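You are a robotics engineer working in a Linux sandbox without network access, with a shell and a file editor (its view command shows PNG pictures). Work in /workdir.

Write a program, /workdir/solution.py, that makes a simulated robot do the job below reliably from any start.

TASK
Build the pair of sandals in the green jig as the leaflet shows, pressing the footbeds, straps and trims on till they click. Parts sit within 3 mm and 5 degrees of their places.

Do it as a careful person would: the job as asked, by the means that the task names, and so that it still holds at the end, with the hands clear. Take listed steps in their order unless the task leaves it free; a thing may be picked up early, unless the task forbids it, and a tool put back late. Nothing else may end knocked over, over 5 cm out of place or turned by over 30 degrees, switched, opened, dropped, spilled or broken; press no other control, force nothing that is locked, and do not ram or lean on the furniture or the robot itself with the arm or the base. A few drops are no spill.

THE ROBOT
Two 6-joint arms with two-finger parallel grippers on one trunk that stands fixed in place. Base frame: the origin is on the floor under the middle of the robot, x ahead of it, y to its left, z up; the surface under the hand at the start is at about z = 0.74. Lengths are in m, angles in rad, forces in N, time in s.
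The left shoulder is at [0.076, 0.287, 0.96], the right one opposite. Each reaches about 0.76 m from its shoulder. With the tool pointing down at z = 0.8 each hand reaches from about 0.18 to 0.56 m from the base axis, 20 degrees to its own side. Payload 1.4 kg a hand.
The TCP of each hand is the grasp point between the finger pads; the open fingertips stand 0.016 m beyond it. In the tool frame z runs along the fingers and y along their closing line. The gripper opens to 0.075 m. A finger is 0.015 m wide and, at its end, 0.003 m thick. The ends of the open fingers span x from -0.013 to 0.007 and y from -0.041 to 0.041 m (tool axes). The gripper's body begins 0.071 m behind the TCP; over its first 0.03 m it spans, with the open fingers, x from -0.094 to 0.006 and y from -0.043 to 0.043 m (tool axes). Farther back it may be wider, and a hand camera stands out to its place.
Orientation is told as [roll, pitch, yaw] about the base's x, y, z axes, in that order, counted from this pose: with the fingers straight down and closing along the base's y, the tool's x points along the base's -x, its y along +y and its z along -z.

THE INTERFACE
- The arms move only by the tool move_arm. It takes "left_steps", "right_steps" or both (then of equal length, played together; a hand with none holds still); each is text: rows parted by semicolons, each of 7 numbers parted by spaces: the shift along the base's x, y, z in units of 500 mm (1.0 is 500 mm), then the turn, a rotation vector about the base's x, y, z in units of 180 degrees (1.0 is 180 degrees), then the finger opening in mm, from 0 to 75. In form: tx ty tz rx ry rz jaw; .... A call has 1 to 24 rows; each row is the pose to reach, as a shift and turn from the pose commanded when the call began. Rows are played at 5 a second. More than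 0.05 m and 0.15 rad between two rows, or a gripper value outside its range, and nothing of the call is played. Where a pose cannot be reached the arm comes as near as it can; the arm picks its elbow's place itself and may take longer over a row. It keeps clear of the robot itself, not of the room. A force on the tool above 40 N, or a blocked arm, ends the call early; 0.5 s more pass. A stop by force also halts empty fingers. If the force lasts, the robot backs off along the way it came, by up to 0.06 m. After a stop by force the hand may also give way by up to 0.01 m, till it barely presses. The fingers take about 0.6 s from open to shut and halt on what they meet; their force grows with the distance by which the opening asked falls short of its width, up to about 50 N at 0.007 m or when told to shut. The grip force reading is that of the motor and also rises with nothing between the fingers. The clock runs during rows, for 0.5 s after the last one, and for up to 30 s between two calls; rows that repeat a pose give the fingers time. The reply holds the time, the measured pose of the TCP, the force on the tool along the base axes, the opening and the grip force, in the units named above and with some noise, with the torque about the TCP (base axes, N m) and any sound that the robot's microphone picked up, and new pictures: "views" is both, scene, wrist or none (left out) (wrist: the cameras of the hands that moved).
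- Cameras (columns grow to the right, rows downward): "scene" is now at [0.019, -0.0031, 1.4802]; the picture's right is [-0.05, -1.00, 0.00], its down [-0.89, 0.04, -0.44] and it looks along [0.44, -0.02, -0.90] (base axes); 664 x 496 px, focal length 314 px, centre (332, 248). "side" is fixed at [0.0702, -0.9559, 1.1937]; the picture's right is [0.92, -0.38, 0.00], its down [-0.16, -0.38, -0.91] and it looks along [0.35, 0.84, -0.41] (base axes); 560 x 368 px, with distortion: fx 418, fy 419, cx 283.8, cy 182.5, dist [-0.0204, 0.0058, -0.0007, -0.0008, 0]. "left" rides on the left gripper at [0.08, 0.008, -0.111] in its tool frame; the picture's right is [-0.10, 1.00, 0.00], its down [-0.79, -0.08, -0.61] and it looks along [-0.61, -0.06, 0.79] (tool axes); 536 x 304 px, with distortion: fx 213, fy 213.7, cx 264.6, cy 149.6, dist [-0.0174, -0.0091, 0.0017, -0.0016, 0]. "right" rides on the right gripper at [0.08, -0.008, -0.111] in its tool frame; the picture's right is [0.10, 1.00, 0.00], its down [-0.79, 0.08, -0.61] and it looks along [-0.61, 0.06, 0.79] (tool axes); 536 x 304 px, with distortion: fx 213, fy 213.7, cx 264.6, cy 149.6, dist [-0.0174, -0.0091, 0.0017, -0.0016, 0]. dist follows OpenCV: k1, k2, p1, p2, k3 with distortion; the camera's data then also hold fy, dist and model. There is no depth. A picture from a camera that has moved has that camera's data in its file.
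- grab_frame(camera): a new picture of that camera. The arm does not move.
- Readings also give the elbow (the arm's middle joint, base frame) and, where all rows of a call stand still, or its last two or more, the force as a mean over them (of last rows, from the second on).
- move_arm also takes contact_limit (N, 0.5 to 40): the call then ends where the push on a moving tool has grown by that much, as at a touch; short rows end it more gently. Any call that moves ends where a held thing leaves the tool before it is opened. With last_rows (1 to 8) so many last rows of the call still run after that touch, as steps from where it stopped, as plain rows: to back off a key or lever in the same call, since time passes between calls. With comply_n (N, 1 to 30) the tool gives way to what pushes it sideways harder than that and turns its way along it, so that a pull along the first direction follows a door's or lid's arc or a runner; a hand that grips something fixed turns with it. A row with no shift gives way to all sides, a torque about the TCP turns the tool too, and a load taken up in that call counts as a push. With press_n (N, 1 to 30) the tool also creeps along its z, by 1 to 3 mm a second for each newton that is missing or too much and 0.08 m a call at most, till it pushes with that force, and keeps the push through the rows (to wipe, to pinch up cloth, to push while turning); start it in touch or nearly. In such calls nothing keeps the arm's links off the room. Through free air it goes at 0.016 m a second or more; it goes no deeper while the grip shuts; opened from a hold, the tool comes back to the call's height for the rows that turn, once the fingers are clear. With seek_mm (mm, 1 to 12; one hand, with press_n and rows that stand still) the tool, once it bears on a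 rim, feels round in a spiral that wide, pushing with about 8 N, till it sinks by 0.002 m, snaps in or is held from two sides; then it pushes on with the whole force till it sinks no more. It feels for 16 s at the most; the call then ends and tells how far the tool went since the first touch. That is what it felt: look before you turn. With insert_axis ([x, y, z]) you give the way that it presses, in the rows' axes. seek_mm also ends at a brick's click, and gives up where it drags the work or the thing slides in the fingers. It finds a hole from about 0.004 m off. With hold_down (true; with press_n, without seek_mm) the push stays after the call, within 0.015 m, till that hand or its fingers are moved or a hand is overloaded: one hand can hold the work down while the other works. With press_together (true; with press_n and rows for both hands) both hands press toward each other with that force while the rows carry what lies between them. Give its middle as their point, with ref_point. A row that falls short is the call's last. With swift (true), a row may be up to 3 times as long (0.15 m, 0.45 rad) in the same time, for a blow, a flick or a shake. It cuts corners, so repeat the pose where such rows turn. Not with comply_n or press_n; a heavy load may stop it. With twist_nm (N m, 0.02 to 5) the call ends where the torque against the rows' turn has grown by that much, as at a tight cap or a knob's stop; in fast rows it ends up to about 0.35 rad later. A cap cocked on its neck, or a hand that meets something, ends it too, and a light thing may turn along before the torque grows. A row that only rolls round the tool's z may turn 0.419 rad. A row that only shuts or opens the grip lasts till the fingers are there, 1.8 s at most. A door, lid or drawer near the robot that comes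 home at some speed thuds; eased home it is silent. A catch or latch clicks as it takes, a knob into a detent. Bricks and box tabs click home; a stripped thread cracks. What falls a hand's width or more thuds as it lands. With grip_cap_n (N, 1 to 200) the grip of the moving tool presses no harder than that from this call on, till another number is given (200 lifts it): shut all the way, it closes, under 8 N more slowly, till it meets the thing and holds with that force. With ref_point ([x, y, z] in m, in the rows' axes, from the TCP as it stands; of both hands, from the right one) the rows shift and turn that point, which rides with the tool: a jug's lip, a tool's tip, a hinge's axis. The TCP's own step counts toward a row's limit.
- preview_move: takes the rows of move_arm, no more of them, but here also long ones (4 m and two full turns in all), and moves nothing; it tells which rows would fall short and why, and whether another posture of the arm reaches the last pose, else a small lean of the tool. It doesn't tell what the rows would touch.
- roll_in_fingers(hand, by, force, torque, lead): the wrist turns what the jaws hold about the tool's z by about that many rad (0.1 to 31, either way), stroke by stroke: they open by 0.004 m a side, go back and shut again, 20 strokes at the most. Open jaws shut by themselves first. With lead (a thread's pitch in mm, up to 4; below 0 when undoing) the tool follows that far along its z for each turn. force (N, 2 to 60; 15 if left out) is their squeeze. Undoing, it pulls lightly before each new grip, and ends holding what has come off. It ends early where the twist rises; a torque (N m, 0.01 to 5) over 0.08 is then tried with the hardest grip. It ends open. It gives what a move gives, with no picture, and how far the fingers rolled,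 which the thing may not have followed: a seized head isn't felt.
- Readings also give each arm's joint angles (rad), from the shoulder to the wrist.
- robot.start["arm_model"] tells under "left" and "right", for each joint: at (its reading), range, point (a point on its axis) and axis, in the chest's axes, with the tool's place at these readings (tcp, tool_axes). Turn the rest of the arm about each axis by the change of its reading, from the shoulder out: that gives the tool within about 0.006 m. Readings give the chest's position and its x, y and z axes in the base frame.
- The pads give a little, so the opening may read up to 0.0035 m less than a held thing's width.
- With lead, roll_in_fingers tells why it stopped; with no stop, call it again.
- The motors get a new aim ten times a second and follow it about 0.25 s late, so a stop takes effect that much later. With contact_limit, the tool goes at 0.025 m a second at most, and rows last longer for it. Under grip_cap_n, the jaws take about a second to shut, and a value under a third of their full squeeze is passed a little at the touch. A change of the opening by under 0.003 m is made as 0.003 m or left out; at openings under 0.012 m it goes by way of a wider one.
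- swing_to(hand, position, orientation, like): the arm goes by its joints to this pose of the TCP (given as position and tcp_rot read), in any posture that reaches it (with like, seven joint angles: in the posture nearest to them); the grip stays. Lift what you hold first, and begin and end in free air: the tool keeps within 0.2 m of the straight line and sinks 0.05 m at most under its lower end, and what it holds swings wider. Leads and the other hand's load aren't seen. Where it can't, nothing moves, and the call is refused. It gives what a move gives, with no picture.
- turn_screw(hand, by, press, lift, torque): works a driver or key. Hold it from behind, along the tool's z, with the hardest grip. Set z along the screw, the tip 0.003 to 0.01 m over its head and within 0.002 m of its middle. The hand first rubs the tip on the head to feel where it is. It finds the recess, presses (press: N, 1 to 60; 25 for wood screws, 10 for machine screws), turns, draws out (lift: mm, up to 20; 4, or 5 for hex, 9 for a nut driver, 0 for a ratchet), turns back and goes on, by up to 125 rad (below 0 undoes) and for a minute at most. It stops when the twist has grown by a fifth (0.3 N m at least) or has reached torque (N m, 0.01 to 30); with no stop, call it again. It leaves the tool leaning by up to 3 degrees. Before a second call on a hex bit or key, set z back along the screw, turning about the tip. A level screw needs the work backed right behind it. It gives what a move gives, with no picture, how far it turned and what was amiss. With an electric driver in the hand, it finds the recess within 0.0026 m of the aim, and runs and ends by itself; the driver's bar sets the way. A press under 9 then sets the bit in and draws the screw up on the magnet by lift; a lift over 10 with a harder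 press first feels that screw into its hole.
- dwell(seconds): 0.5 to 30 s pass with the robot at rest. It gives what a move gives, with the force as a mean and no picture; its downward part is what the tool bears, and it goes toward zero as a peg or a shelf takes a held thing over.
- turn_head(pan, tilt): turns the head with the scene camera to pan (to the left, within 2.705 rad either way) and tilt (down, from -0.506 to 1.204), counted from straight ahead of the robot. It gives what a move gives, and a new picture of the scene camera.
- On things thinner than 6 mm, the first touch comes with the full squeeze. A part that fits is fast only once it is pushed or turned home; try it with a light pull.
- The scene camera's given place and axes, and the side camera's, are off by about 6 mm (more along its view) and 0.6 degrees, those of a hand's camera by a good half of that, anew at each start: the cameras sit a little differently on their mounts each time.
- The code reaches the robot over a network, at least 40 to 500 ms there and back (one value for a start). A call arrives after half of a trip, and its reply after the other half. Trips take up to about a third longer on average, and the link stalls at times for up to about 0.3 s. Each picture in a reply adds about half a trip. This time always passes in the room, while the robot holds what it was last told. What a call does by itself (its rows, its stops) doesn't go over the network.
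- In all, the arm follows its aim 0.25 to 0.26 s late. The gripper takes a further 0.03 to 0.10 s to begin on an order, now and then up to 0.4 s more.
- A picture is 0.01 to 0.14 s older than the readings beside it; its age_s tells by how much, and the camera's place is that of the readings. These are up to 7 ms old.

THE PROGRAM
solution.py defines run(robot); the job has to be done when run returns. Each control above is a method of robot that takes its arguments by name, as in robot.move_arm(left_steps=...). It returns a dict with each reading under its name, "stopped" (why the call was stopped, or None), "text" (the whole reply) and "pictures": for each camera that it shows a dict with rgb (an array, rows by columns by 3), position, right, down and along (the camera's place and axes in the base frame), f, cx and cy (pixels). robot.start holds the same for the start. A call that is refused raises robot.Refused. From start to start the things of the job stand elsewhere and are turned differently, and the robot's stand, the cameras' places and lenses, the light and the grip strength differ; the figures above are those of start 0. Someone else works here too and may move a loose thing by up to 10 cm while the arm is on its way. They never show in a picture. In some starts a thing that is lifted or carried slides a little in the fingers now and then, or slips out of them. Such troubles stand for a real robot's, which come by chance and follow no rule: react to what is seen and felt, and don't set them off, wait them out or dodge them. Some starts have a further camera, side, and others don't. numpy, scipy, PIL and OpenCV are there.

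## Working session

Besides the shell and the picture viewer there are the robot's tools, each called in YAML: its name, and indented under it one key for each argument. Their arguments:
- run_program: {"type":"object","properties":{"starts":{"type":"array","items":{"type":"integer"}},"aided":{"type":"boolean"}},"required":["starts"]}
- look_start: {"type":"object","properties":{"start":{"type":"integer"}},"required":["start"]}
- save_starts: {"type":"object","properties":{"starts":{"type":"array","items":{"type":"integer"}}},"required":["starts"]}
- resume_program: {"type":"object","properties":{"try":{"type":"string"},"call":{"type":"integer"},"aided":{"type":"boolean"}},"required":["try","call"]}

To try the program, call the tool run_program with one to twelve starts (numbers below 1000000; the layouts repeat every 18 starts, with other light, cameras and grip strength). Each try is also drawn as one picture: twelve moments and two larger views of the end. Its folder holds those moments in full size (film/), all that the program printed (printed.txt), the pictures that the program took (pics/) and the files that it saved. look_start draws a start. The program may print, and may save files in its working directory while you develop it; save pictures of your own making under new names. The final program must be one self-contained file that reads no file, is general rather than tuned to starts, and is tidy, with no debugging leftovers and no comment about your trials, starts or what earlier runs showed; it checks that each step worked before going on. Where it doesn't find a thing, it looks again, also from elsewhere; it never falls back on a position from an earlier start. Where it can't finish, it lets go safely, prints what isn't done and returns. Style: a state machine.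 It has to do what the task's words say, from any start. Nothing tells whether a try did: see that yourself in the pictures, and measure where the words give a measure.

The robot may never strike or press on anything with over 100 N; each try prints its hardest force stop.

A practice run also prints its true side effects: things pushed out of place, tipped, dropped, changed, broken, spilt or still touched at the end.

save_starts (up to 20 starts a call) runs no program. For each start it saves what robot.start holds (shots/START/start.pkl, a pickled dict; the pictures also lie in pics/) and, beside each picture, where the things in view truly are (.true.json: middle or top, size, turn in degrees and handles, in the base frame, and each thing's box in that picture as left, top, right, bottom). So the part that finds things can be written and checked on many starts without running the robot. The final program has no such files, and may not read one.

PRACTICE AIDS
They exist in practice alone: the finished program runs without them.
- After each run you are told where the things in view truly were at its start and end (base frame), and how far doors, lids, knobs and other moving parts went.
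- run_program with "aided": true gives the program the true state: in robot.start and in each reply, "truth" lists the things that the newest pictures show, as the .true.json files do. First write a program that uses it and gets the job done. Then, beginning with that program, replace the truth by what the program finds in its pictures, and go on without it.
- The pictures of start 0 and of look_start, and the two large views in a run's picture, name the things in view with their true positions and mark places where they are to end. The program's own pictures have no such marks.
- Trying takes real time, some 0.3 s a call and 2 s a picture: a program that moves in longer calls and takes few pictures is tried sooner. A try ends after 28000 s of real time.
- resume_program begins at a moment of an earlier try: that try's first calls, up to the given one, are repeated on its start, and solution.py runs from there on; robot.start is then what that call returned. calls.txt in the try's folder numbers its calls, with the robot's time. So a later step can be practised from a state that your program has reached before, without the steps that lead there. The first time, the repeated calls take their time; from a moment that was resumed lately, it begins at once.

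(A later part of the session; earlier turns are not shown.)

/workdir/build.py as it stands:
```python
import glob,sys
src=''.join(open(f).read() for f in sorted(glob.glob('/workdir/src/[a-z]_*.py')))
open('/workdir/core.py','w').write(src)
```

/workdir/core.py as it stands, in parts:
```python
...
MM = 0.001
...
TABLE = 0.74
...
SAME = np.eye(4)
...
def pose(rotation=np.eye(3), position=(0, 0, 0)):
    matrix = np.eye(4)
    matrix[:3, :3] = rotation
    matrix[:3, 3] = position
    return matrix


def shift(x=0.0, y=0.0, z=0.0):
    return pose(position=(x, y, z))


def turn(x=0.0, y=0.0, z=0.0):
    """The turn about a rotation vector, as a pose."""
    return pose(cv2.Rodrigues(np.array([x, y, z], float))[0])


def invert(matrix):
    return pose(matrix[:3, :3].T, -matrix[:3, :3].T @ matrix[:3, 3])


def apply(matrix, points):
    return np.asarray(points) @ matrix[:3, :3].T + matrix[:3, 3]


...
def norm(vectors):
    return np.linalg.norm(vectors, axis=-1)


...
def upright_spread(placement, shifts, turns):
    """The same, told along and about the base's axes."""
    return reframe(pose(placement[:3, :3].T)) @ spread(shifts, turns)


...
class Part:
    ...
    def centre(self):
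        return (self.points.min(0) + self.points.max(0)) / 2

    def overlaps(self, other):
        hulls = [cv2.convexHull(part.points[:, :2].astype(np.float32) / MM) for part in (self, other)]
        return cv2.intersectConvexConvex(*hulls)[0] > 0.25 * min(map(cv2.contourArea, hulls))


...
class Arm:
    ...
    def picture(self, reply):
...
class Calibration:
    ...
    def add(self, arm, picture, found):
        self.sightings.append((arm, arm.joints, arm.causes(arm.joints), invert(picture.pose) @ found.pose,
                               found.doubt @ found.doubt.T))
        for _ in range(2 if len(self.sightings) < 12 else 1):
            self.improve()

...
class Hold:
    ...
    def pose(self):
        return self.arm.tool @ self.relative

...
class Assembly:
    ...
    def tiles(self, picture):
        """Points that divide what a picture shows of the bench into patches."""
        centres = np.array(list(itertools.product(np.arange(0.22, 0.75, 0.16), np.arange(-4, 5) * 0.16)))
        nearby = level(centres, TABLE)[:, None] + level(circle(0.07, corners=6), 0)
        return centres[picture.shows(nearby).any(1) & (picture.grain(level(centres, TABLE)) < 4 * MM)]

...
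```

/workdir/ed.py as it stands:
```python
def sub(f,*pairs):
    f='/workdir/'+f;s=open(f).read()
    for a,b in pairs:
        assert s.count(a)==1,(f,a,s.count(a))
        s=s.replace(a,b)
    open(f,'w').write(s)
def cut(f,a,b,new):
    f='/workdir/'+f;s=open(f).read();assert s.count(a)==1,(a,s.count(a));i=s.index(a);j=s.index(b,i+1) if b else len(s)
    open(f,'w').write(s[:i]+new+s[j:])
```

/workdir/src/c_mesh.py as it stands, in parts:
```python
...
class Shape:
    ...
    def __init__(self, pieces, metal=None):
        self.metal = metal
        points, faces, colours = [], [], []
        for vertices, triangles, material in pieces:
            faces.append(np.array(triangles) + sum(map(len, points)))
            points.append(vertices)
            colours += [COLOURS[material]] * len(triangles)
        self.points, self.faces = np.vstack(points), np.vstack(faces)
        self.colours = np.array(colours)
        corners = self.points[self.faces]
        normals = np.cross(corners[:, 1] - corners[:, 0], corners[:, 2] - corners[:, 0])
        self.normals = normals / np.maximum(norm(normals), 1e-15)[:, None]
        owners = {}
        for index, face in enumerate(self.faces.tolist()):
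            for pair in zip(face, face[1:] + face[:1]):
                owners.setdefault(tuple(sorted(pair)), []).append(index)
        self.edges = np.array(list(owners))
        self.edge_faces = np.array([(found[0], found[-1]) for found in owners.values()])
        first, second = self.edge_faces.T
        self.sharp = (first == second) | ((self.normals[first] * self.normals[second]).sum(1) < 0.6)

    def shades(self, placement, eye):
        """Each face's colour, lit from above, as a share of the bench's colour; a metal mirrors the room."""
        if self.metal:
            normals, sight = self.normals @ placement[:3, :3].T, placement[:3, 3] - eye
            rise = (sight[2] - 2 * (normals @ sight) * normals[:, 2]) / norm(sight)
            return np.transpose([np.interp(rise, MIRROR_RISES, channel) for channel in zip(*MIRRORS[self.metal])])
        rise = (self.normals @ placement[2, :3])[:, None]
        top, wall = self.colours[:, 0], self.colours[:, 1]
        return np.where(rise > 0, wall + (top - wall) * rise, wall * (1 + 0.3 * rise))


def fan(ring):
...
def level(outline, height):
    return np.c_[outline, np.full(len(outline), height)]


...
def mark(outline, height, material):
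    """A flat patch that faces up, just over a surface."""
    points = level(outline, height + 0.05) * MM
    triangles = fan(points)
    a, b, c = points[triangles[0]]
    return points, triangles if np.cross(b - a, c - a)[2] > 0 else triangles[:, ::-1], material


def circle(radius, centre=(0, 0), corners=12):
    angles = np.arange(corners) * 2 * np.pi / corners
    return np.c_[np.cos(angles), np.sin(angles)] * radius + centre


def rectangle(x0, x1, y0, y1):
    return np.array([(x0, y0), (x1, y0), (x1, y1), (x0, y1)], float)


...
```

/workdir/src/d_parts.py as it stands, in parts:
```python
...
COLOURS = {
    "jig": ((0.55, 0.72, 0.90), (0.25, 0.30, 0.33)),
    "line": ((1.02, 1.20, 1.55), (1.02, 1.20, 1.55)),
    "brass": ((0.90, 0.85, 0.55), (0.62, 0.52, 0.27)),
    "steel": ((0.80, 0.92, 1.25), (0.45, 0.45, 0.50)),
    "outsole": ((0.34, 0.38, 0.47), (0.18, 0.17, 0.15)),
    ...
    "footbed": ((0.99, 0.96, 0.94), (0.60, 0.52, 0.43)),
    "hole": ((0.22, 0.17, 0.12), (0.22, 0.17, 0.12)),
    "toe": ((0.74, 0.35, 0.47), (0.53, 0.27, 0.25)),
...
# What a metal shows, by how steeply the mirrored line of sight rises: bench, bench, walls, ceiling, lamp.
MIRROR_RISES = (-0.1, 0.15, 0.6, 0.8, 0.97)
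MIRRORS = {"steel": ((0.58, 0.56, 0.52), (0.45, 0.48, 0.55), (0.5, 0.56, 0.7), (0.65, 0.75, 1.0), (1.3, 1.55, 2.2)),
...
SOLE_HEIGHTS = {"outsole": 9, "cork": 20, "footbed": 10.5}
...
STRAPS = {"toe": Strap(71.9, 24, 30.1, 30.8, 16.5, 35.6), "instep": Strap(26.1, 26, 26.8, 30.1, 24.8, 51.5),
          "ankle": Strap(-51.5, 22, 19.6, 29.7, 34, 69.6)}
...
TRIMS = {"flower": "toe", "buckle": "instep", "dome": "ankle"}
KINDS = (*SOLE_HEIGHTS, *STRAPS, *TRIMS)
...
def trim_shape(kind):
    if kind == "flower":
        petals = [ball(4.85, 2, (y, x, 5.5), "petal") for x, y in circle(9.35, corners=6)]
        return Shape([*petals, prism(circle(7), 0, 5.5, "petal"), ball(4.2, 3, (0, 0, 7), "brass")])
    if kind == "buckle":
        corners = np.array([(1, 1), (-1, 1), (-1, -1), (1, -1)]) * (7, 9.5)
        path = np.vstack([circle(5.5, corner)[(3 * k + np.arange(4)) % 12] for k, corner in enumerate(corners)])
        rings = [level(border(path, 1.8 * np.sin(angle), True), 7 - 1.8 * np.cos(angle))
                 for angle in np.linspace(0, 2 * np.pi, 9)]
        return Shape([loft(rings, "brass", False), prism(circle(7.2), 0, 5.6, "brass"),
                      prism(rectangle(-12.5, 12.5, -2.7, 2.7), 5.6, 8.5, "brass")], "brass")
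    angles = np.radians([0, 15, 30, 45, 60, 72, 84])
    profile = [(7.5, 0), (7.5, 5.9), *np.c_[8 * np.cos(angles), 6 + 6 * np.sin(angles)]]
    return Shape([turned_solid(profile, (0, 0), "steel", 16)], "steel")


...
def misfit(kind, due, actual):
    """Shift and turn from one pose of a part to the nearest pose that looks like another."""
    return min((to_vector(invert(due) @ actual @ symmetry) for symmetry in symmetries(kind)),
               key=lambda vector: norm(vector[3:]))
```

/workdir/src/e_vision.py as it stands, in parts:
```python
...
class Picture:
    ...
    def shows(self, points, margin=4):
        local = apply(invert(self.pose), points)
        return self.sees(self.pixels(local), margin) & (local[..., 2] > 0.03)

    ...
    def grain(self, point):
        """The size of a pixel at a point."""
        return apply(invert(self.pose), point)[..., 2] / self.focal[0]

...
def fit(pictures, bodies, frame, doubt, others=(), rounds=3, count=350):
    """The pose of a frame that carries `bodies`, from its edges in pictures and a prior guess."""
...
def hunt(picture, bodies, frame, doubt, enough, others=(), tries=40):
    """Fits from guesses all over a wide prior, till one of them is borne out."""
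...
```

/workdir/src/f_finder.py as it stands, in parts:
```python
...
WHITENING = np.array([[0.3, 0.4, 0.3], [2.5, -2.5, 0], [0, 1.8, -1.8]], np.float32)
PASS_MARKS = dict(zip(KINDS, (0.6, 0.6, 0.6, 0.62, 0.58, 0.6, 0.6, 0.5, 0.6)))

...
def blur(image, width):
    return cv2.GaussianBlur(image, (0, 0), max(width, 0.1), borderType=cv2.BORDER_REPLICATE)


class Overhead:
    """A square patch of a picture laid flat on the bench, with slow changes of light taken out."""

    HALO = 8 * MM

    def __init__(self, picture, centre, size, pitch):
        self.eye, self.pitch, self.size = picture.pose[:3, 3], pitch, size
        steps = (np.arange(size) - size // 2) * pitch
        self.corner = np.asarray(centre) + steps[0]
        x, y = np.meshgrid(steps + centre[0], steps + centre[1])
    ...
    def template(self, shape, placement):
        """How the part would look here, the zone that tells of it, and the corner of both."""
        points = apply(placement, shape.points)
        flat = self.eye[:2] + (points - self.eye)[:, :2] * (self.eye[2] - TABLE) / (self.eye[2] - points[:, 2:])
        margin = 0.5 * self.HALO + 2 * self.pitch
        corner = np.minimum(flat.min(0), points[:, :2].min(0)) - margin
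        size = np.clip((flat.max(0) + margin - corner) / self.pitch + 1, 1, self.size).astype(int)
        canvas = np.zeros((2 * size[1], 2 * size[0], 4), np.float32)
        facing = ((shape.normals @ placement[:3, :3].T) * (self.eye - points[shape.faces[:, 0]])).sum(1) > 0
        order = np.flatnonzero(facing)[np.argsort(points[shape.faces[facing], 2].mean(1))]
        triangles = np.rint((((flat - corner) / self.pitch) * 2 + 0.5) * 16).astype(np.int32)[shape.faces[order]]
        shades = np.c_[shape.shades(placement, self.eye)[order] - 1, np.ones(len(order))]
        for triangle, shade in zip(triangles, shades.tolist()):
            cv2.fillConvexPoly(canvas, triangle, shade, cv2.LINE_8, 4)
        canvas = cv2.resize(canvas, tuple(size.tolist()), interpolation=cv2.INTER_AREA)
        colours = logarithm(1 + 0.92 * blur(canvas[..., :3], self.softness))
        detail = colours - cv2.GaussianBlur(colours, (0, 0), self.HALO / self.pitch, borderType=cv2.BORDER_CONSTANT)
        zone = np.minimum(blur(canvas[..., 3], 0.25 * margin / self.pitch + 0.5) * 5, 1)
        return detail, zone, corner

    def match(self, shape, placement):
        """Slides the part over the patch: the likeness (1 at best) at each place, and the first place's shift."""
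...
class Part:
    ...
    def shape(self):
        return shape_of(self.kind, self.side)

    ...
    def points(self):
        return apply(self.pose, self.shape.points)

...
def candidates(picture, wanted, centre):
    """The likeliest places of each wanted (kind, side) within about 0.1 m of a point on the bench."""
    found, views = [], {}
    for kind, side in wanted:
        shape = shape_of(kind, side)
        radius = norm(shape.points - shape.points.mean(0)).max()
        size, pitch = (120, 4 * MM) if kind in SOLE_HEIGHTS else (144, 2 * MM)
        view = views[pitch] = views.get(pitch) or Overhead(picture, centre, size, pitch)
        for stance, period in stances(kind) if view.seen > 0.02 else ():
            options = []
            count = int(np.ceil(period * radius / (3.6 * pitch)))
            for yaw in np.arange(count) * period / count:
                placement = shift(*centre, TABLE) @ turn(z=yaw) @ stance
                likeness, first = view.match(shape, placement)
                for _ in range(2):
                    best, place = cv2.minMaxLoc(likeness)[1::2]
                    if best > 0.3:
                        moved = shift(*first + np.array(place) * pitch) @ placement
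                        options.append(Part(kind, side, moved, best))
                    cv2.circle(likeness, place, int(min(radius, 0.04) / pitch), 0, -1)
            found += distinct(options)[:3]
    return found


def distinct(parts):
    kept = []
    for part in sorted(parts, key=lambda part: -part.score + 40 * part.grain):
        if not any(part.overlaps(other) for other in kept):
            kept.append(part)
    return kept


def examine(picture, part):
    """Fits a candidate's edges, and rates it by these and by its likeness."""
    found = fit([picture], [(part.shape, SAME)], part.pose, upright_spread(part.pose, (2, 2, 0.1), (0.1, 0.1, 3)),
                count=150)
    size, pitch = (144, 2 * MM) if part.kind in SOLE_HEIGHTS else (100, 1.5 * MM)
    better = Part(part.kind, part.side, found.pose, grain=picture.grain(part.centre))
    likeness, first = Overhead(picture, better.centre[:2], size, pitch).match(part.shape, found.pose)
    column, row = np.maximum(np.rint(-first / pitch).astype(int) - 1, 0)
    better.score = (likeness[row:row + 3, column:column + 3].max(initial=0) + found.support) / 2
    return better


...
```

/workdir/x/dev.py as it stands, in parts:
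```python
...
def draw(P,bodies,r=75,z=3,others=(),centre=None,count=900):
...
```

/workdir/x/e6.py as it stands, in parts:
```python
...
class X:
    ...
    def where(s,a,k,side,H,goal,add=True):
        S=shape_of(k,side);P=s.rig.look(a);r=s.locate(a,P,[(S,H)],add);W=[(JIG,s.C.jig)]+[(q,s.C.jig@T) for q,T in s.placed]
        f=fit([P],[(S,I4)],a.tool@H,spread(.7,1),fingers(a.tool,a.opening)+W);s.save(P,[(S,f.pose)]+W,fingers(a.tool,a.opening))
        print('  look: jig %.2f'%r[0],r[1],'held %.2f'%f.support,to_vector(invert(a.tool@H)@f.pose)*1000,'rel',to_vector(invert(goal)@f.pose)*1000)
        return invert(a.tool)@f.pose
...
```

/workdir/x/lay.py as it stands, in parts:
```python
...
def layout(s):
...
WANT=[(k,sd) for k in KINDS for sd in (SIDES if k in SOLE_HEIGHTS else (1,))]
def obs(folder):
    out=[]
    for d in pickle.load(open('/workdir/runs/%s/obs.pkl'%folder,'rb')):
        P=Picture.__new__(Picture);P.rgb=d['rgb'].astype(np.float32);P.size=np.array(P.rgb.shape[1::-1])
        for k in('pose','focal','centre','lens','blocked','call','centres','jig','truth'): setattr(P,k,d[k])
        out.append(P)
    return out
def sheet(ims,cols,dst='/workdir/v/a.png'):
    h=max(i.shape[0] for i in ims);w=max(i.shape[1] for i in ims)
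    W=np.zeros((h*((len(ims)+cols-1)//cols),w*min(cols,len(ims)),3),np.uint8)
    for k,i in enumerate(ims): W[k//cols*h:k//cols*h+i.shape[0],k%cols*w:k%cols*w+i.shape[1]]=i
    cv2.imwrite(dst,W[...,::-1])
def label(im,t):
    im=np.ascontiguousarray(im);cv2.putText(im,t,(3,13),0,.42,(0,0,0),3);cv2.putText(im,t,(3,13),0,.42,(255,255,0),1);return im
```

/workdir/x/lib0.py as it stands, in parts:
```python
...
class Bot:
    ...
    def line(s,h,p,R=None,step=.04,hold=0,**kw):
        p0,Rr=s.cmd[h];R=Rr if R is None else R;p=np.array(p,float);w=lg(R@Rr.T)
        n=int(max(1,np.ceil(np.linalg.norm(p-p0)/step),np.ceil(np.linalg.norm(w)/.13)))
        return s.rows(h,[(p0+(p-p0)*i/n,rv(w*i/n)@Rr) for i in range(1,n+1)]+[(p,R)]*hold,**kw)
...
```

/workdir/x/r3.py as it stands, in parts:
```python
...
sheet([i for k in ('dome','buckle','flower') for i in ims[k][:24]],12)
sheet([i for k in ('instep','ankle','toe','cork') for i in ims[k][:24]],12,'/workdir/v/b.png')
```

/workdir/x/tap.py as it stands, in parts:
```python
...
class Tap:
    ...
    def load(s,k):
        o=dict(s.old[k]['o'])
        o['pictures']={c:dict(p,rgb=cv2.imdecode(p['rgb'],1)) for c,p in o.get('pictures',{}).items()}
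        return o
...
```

View /workdir/v/a.png

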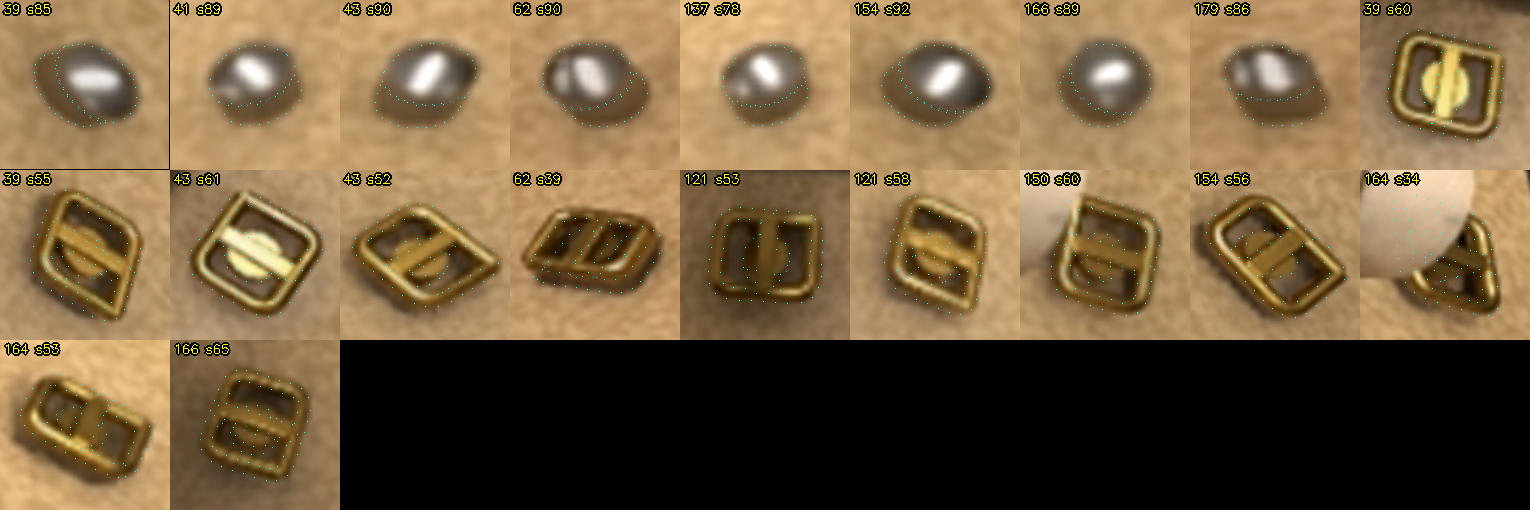

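```bash
cd /workdir && python3 - <<'EOF'
from ed import *
cut('src/d_parts.py','MIRROR_RISES =','\nSOLE =','''MIRROR_RISES = (-0.6, 0, 0.5, 0.7, 0.97)
MIRRORS = {"steel": ((0.55, 0.52, 0.48), (0.55, 0.56, 0.60), (0.58, 0.65, 0.82), (0.85, 1.0, 1.35), (1.25, 1.5, 2.15)),
           "brass": ((0.55, 0.47, 0.28), (0.62, 0.55, 0.32), (0.75, 0.68, 0.40), (0.80, 0.74, 0.45), (1.05, 1.05, 0.75))}
''')
sub('src/f_finder.py',
('''        points = apply(placement, shape.points)
        flat = self.eye[:2] + (points - self.eye)[:, :2] * (self.eye[2] - TABLE) / (self.eye[2] - points[:, 2:])
        margin = 0.5 * self.HALO + 2 * self.pitch
        corner = np.minimum(flat.min(0), points[:, :2].min(0)) - margin
''','''        points = apply(placement, shape.points)
        flat = flatten(self.eye, points)
        margin = 0.5 * self.HALO + 2 * self.pitch
        corner = flat.min(0) - margin
'''),
('''class Overhead:
''','''def flatten(eye, points):
    """The spots of the bench that these points hide from an eye."""
    return eye[:2] + (points - eye)[..., :2] * (eye[2] - TABLE) / np.maximum(eye[2] - points[..., 2:], 0.02)


class Overhead:
'''))
cut('src/f_finder.py','def examine(',None,'''def examine(picture, part, leeway=2, others=()):
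    """Fits a part's edges, and rates it by these and by its likeness."""
    doubt = upright_spread(part.pose, (leeway, leeway, 0.1), (0.1, 0.1, 3))
    found = fit([picture], [(part.shape, SAME)], part.pose, doubt, others, count=150)
    better = Part(part.kind, part.side, found.pose, grain=picture.grain(part.centre))
    flat, pitch = flatten(picture.pose[:3, 3], better.points), (2 if part.kind in SOLE_HEIGHTS else 1.25) * MM
    size = fft.next_fast_len(min(int((np.ptp(flat, axis=0).max() + 0.04) / pitch), 250), True)
    likeness, first = Overhead(picture, (flat.min(0) + flat.max(0)) / 2, size, pitch).match(part.shape, found.pose)
    column, row = np.maximum(np.rint(-first / pitch).astype(int) - 1, 0)
    better.likeness, better.support = likeness[row:row + 3, column:column + 3].max(initial=0), found.support
    better.score = (better.likeness + found.support) / 2
    return better


def find_parts(picture, wanted, centres):
    """The parts that a picture shows near these points on the bench."""
    found = [part for centre in centres for part in candidates(picture, wanted, centre)]
    found = [examine(picture, part) for identity in wanted
             for part in distinct([part for part in found if part.identity == identity])[:6]]
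    return distinct([part for part in found if part.score > PASS_MARKS[part.kind]
                     and picture.shows(part.points).mean() > 0.4
                     and (part.grain < 1.8 * MM or part.kind not in TRIMS)])
''')
EOF
python3 build.py; cat > x/r6.py <<'EOF'
from lay import *
import sys
O=obs('022_start3');L=layout(3);par=int(sys.argv[1])
rows=[]
for P in O[par::2]:
    t=time.time()
    found=[p for c in P.centres for p in candidates(P,WANT,c)];t1=time.time()
    out=[]
    for i in WANT:
        for p in distinct([p for p in found if p.identity==i])[:6]:
            q=examine(P,p);out.append(dict(kind=q.kind,side=q.side,pose=q.pose,first=p.score,likeness=q.likeness,support=q.support,grain=q.grain,shown=P.shows(q.points).mean()))
    rows.append((P.call,out));print(P.call,len(P.centres),'%.1f %.1f'%(t1-t,time.time()-t1),flush=True)
pickle.dump(rows,open('/tmp/r6_%d.pkl'%par,'wb'))
EOF
cd x; export OMP_NUM_THREADS=1; python3 r6.py 0 > /tmp/a.txt & python3 r6.py 1; wait
```

```text
37 27 15.5 2.0
41 9 5.2 1.7
46 9 4.9 1.7
50 9 4.4 1.3
55 8 3.9 1.4
60 6 3.0 1.1
65 9 4.2 1.3
91 1 0.5 0.7
115 11 5.2 1.1
121 8 3.6 1.3
126 8 4.6 1.6
131 10 6.1 1.5
135 10 5.9 1.6
141 9 6.1 1.5
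146 1 0.7 0.7
150 10 5.5 1.5
154 11 5.9 1.5
159 9 4.9 1.5
164 11 5.8 1.2
168 7 3.8 1.7
173 9 5.2 1.8
177 8 4.4 1.3
```

```bash
cd /workdir && cat > x/r7.py <<'EOF'
from lay import *
rows=sorted(pickle.load(open('/tmp/r6_0.pkl','rb'))+pickle.load(open('/tmp/r6_1.pkl','rb')),key=lambda r:r[0])
O={P.call:P for P in obs('022_start3')};L=layout(3);print(len(L))
T={k:[] for k in KINDS};F={k:[] for k in KINDS};Wr={k:[] for k in KINDS};miss=[];fp=[]
for call,ds in rows:
    P=O[call];hit=set()
    for d in ds:
        p=Part(d['kind'],d['side'],d['pose']);row=(d['likeness'],d['support'])
        if d['shown']<.4 or (abs(apply(invert(P.jig),p.centre)[:2])<(.135,.125)).all(): continue
        m=[t for t in L if norm((t.centre-p.centre)[:2])<.03 and t.identity==p.identity]
        ok=bool(m) and norm(misfit(p.kind,m[0].pose,p.pose)[3:])<.3
        if ok: hit.add(id(m[0]))
        wr=any(t.overlaps(p) for t in L)
        (T if ok else Wr if wr else F)[p.kind].append(row)
        if not ok and not wr and sum(row)>1.1: fp.append((P,p,row))
    for t in L:
        if id(t) not in hit and P.shows(t.points).mean()>.8 and P.grain(t.centre)<1.8*MM and abs(t.centre[:2]-P.centres).max(1).min()<.08 and not(t.kind=='outsole' and call>66): miss.append((P,t))
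im=np.full((3*330,3*330,3),255,np.uint8)
for i,k in enumerate(KINDS):
    ox,oy=i%3*330+10,i//3*330+320
    cv2.rectangle(im,(ox,oy),(ox+300,oy-300),(0,0,0));cv2.putText(im,k+' %d miss %d'%(len(T[k]),sum(t.kind==k for _,t in miss)),(ox+5,oy-280),0,.6,(0,0,0))
    for g in range(1,10): cv2.line(im,(ox+30*g,oy),(ox+30*g,oy-4),(0,0,0));cv2.line(im,(ox,oy-30*g),(ox+4,oy-30*g),(0,0,0))
    for R,c in((F,(0,0,255)),(Wr,(255,120,0)),(T,(0,160,0))):
        for r in R[k]: cv2.circle(im,(int(ox+300*r[0]),int(oy-300*r[1])),2,c,-1)
cv2.imwrite('/workdir/v/a.png',im)
def crop(P,p,t):
    z=np.clip(P.grain(p.centre)/((.4 if p.kind in TRIMS else .9 if p.kind in STRAPS else 1.8)*MM),.3,5)
    return label(draw(P,[(p.shape,p.pose)],60/z,z,count=60),t)
print(len(fp),len(miss))
sheet([crop(P,p,'F%d %s %.0f %.0f'%(P.call,p.kind[:3],r[0]*100,r[1]*100)) for P,p,r in fp[:48]]+[crop(P,p,'M%d %s'%(P.call,p.kind)) for P,p in miss[:36]],12,'/workdir/v/b.png')
EOF
cd x; python3 r7.py
```

```text
16
26 3
```

View /workdir/v/a.png

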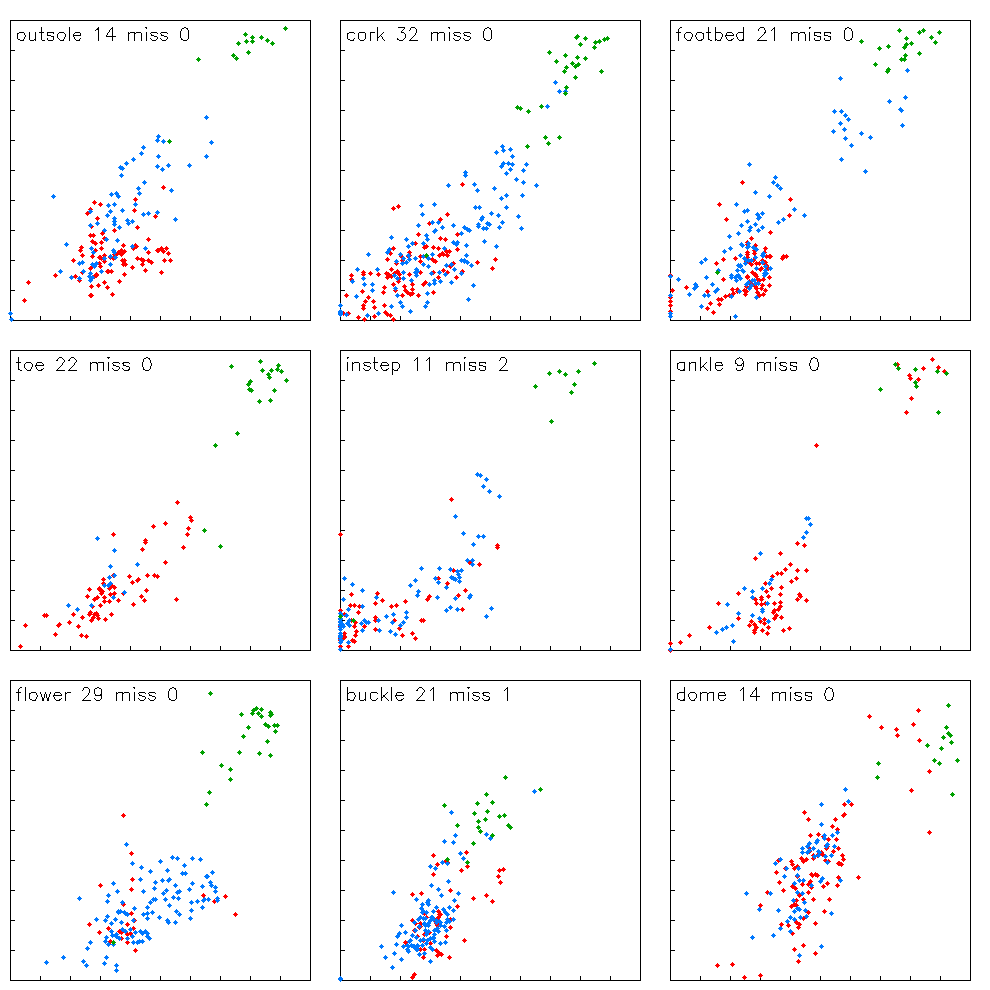

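View /workdir/v/b.png

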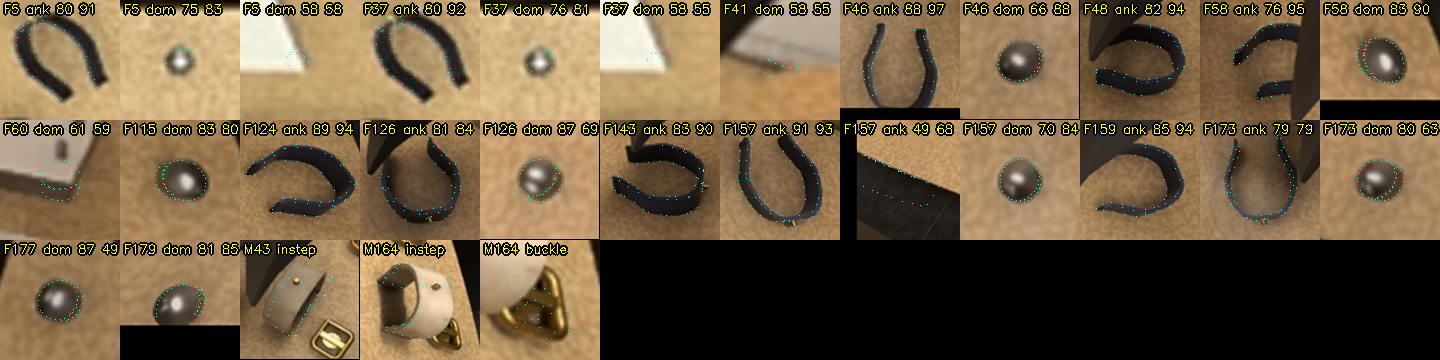

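```bash
cd /workdir && python3 - <<'EOF'
from ed import *
sub('src/f_finder.py',
('''                placement = shift(*centre, TABLE) @ turn(z=yaw) @ stance
                likeness, first = view.match(shape, placement)
''','''                placement = shift(*centre, TABLE) @ turn(z=yaw) @ stance
                likeness, first = view.match(shape, placement)
                parallax = 1 - 0.65 * (apply(placement, shape.points)[:, 2].max() - TABLE) / (view.eye[2] - TABLE)
'''),
('shift(*first + np.array(place) * pitch) @ placement','shift(*(first + np.array(place) * pitch) * parallax) @ placement'),
('''    doubt = upright_spread(part.pose, (leeway, leeway, 0.1), (0.1, 0.1, 3))
''','''    leeway += 40 * (part.centre[2] - TABLE)
    doubt = upright_spread(part.pose, (leeway, leeway, 0.1), (0.1, 0.1, 4))
'''),
('leeway=2,','leeway=1.6,'))
sub('src/d_parts.py',
('''    "hole": (''','''    "shadow": ((0.55, 0.52, 0.48), (0.55, 0.52, 0.48)),
    "hole": ('''),
('''5.6, 8.5, "brass")], "brass")''','''5.6, 8.5, "brass"), mark(path, 0.5, "shadow")], "brass")'''))
sub('src/c_mesh.py',
('''        self.metal = metal
        points, faces, colours = [], [], []
''','''        points, faces, colours = [], [], []
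'''),
('''            colours += [COLOURS[material]] * len(triangles)
''','''            colours += [material] * len(triangles)
'''),
('''        self.colours = np.array(colours)
''','''        self.colours = np.array([COLOURS[material] for material in colours])
        self.metal, self.shiny = metal, np.equal(colours, metal) if metal else None
'''))
cut('src/c_mesh.py','''        if self.metal:
''','\n\ndef fan','''        normals, sight = self.normals @ placement[:3, :3].T, placement[:3, 3] - eye
        rise, top, wall = normals[:, 2:], self.colours[:, 0], self.colours[:, 1]
        shades = np.where(rise > 0, wall + (top - wall) * rise, wall * (1 + 0.3 * rise))
        if self.metal:
            mirrored = (sight[2] - 2 * (normals @ sight) * normals[:, 2])[self.shiny] / norm(sight)
            shades[self.shiny] = np.transpose([np.interp(mirrored, MIRROR_RISES, row) for row in zip(*MIRRORS[self.metal])])
        return shades
''')
EOF
sed -i 's/np.equal(colours, metal) if metal else None/np.array(colours) == str(metal)/' src/c_mesh.py
python3 build.py; cd x; export OMP_NUM_THREADS=1; python3 r6.py 0 > /tmp/a.txt & python3 r6.py 1 >/tmp/b.txt; wait; python3 r7.py
```

```text
16
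27 3
```

View /workdir/v/a.png

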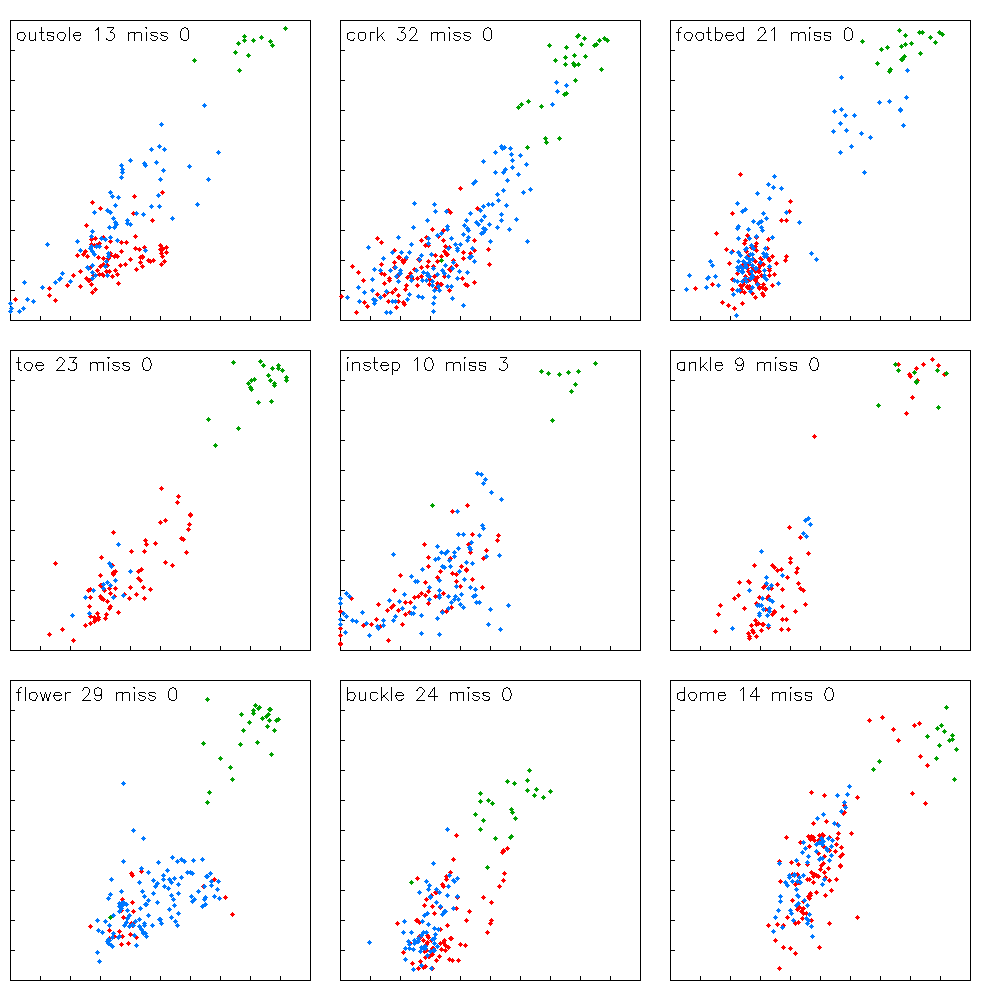

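```bash
cd /workdir && cat > x/r8.py <<'EOF'
from lay import *
O=obs('022_start3');L=layout(3)
t=[p for p in L if p.kind=='instep' and p.centre[2]>.76][0];print(t.pose)
ims=[]
for P in O:
    if P.shows(t.points).mean()<.8 or P.grain(t.centre)>2.6*MM: continue
    f=hunt(P,[(t.shape,SAME)],t.pose,upright_spread(t.pose,(5,5,.1),(.1,.1,2)),0.85,tries=6);q=examine(P,Part('instep',1,f.pose))
    c=P.centres[norm(P.centres-t.centre[:2]).argmin()]
    cs=[p for p in candidates(P,[('instep',1)],c)]
    print(P.call,'%.2f %.2f'%(q.likeness,q.support),(c-t.centre[:2])*1000,[('%.2f'%p.score,(p.centre-q.centre)*1000) for p in cs])
    z=P.grain(t.centre)/(.45*MM)
    ims.append(label(draw(P,[(q.shape,q.pose)],120/z,z,count=150),str(P.call)))
sheet(ims,6)
EOF
cd x; python3 r8.py
```

```text
[[1.  0.  0.  0.3]
 [0.  1.  0.  0.2]
 [0.  0.  1.  0.7]
 [0.  0.  0.  1. ]]
39 0.58 0.78 [-75.  76.] [('0.36', array([-26.5, -21.8, -15.8])), ('0.35', array([-143.6,   61.8,  -15.8])), ('0.31', array([-32.7,  13.8, -15.8])), ('0.41', array([ 6.9, -6.6,  0.1]))]
41 0.42 0.68 [-75. -84.] []
43 0.56 0.77 [-75.  76.] [('0.52', array([ 12.8,  21.1, -15.9])), ('0.38', array([-18.3, 119.5, -15.9])), ('0.36', array([-26.2,  15.8, -15.9])), ('0.46', array([ 8.8, -6.3, -0. ]))]
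121 0.61 0.76 [-75.  76.] [('0.31', array([-159.6,  165.7,  -15.9])), ('0.30', array([-120.5,   89.1,  -15.9])), ('0.31', array([ 4.7, -6.1, -0. ]))]
126 0.33 0.73 [ -75. -404.] [('0.40', array([  -2.5, -428.2,   -0. ]))]
137 0.42 0.66 [-75. -84.] []
164 0.51 0.76 [-75.  76.] []
```

View /workdir/v/a.png

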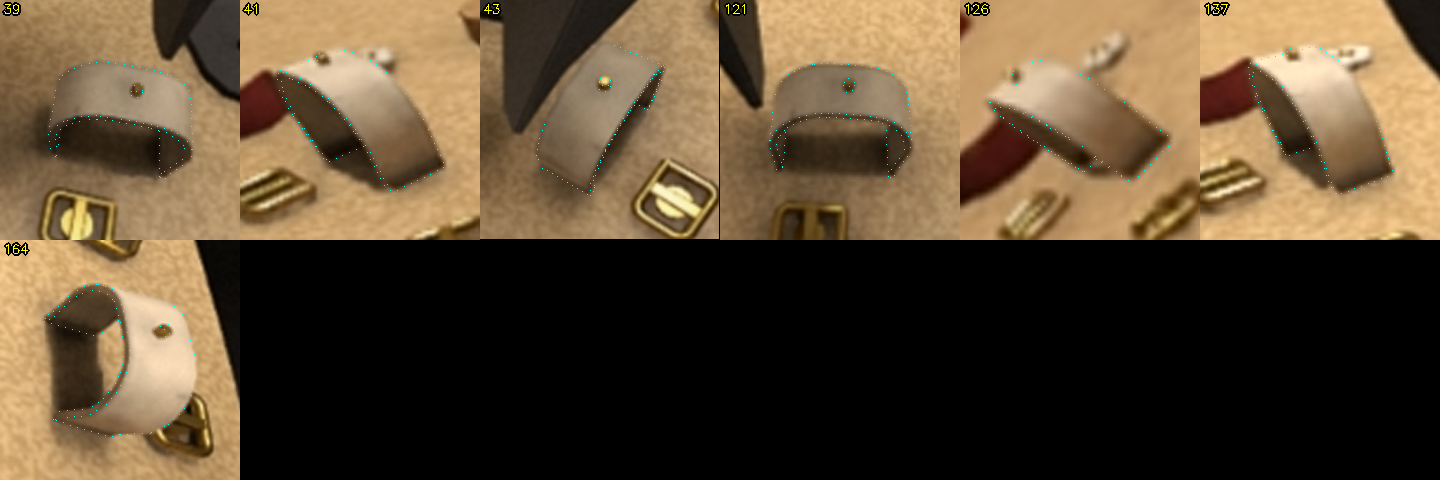

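```bash
cd /workdir && python3 - <<'EOF'
from ed import *
sub('src/f_finder.py',
('''        corner = flat.min(0) - margin
        size = np.clip((flat.max(0) + margin - corner) / self.pitch + 1, 1, self.size).astype(int)
        canvas = np.zeros((2 * size[1], 2 * size[0], 4), np.float32)
''','''        both = np.vstack([flat, points[:, :2]])
        corner = both.min(0) - margin
        size = np.clip((both.max(0) + margin - corner) / self.pitch + 1, 1, self.size).astype(int)
        canvas = np.zeros((2 * size[1], 2 * size[0], 4), np.float32)
        flat, below = np.split(np.rint((((both - corner) / self.pitch) * 2 + 0.5) * 16).astype(np.int32), 2)
        for triangle in below[shape.faces[shape.normals @ placement[2, :3] > 0.1]]:
            cv2.fillConvexPoly(canvas, triangle, SHADOW, cv2.LINE_8, 4)
        canvas = blur(canvas, 3 * MM / self.pitch)
'''),
('''        triangles = np.rint((((flat - corner) / self.pitch) * 2 + 0.5) * 16).astype(np.int32)[shape.faces[order]]
''',''),
('zip(triangles, shades.tolist())','zip(flat[shape.faces[order]], shades.tolist())'),
('PASS_MARKS = dict(zip(KINDS, (0.6, 0.6, 0.6, 0.62, 0.58, 0.6, 0.6, 0.5, 0.6)))','''SHADOW = (-0.45, -0.48, -0.5, 0)
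PASS_MARKS = dict(zip(KINDS, (0.62, 0.6, 0.62, 0.62, 0.58, 0.62, 0.6, 0.5, 0.68)))'''),
('''    size = fft.next_fast_len(min(int((np.ptp(flat, axis=0).max() + 0.04)''','''    flat = np.vstack([flat, better.points[:, :2]])
    size = fft.next_fast_len(min(int((np.ptp(flat, axis=0).max() + 0.04)'''),
('''def distinct(''','''def tiles(picture, low=(0.16, -0.7), high=(0.75, 0.7)):
    """Points that divide what a picture shows of the bench into patches, each seen from about one direction."""
    height = picture.pose[2, 3] - TABLE
    spacing = np.clip(0.3 * height, 0.08, 0.16)
    centres = np.array(list(itertools.product(*(np.arange(a + spacing / 2, b + spacing / 2, spacing) for a, b in zip(low, high)))))
    nearby = level(centres, TABLE)[:, None] + level(circle(0.45 * spacing, corners=6), 0)
    return centres[picture.shows(nearby).any(1) & (norm(centres - picture.pose[:2, 3]) < max(1.35 * height, 0.3))]


def distinct('''))
EOF
python3 build.py; cd x; sed -i 's/c=P.centres\[norm(P.centres-t.centre\[:2\]).argmin()\]/C=tiles(P);c=C[norm(C-t.centre[:2]).argmin()];print(len(C),end=" ")/; s/2.6\*MM/3*MM/' r8.py; python3 r8.py
```

```text
[[1.  0.  0.  0.3]
 [0.  1.  0.  0.2]
 [0.  0.  1.  0.7]
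 [0.  0.  0.  1. ]]
26 39 0.71 0.78 [-15. -24.] [('0.44', array([ 61. , -68.4, -15.8])), ('0.36', array([-25.6,   8.6, -15.8])), ('0.35', array([-33.7, -74. , -15.8])), ('0.64', array([1.5, 2.3, 0.1])), ('0.36', array([-80.9,  51. ,   0.1])), ('0.33', array([  44.4, -103.1,    0.1]))]
18 41 0.45 0.68 [ -15. -184.] [('0.36', array([  44.8, -265.5,  -15.9])), ('0.33', array([  43.1, -154.6,  -15.9])), ('0.33', array([  44.9, -193.3,  -15.9])), ('0.33', array([  33.5, -196.7,   -0. ])), ('0.30', array([  -1.6, -227.2,   -0. ]))]
24 43 0.78 0.77 [-15. -24.] [('0.42', array([-116.6,   13.9,  -15.9])), ('0.37', array([-34.4, -20.5, -15.9])), ('0.32', array([  2. ,  61.9, -15.9])), ('0.51', array([ 1.7,  2.7, -0. ])), ('0.35', array([ -6.5, -82.9,  -0. ])), ('0.33', array([-37.4,  26.5,  -0. ]))]
25 121 0.66 0.76 [-15. -24.] [('0.36', array([  44.1, -117.6,  -15.9])), ('0.35', array([ 19. ,  19.9, -15.9])), ('0.32', array([-64.1,  17.2, -15.9])), ('0.52', array([ 2.1,  2. , -0. ])), ('0.49', array([ 40.1, -97.9,  -0. ])), ('0.40', array([-89.8,  59.8,  -0. ]))]
20 126 0.32 0.73 [ -15. -424.] [('0.41', array([  45.6, -363.3,  -15.9])), ('0.40', array([  10.2, -403.8,   -0. ]))]
16 137 0.44 0.66 [ -15. -184.] [('0.37', array([  44.8, -121.5,  -15.9])), ('0.34', array([  44.8, -160. ,  -15.9]))]
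29 164 0.58 0.76 [-15. -24.] [('0.34', array([ 33.3,  11. , -15.9])), ('0.32', array([ 22. , -33.2, -15.9])), ('0.46', array([ 0.9,  2.1, -0. ]))]
```

```bash
cd /workdir/x && cat > r9.py <<'EOF'
from lay import *
O=obs('022_start3');L=layout(3);P=O[1]
t=[p for p in L if p.kind=='instep' and p.centre[2]>.76][0]
print(P.shows(t.points).mean(),P.grain(t.centre)*1000,P.focal,P.pose)
sheet([draw(P,[(p.shape,p.pose) for p in L],(332,248),2,centre=P.centre,count=2500)[::-1,::-1]],1)
EOF
python3 r9.py
```

```text
1.0 3.0310384324896673 [247.5 247.5] [[ 0.  -0.8  0.5  0. ]
 [-1.  -0.  -0.  -0. ]
 [ 0.  -0.5 -0.8  1.5]
 [ 0.   0.   0.   1. ]]
```

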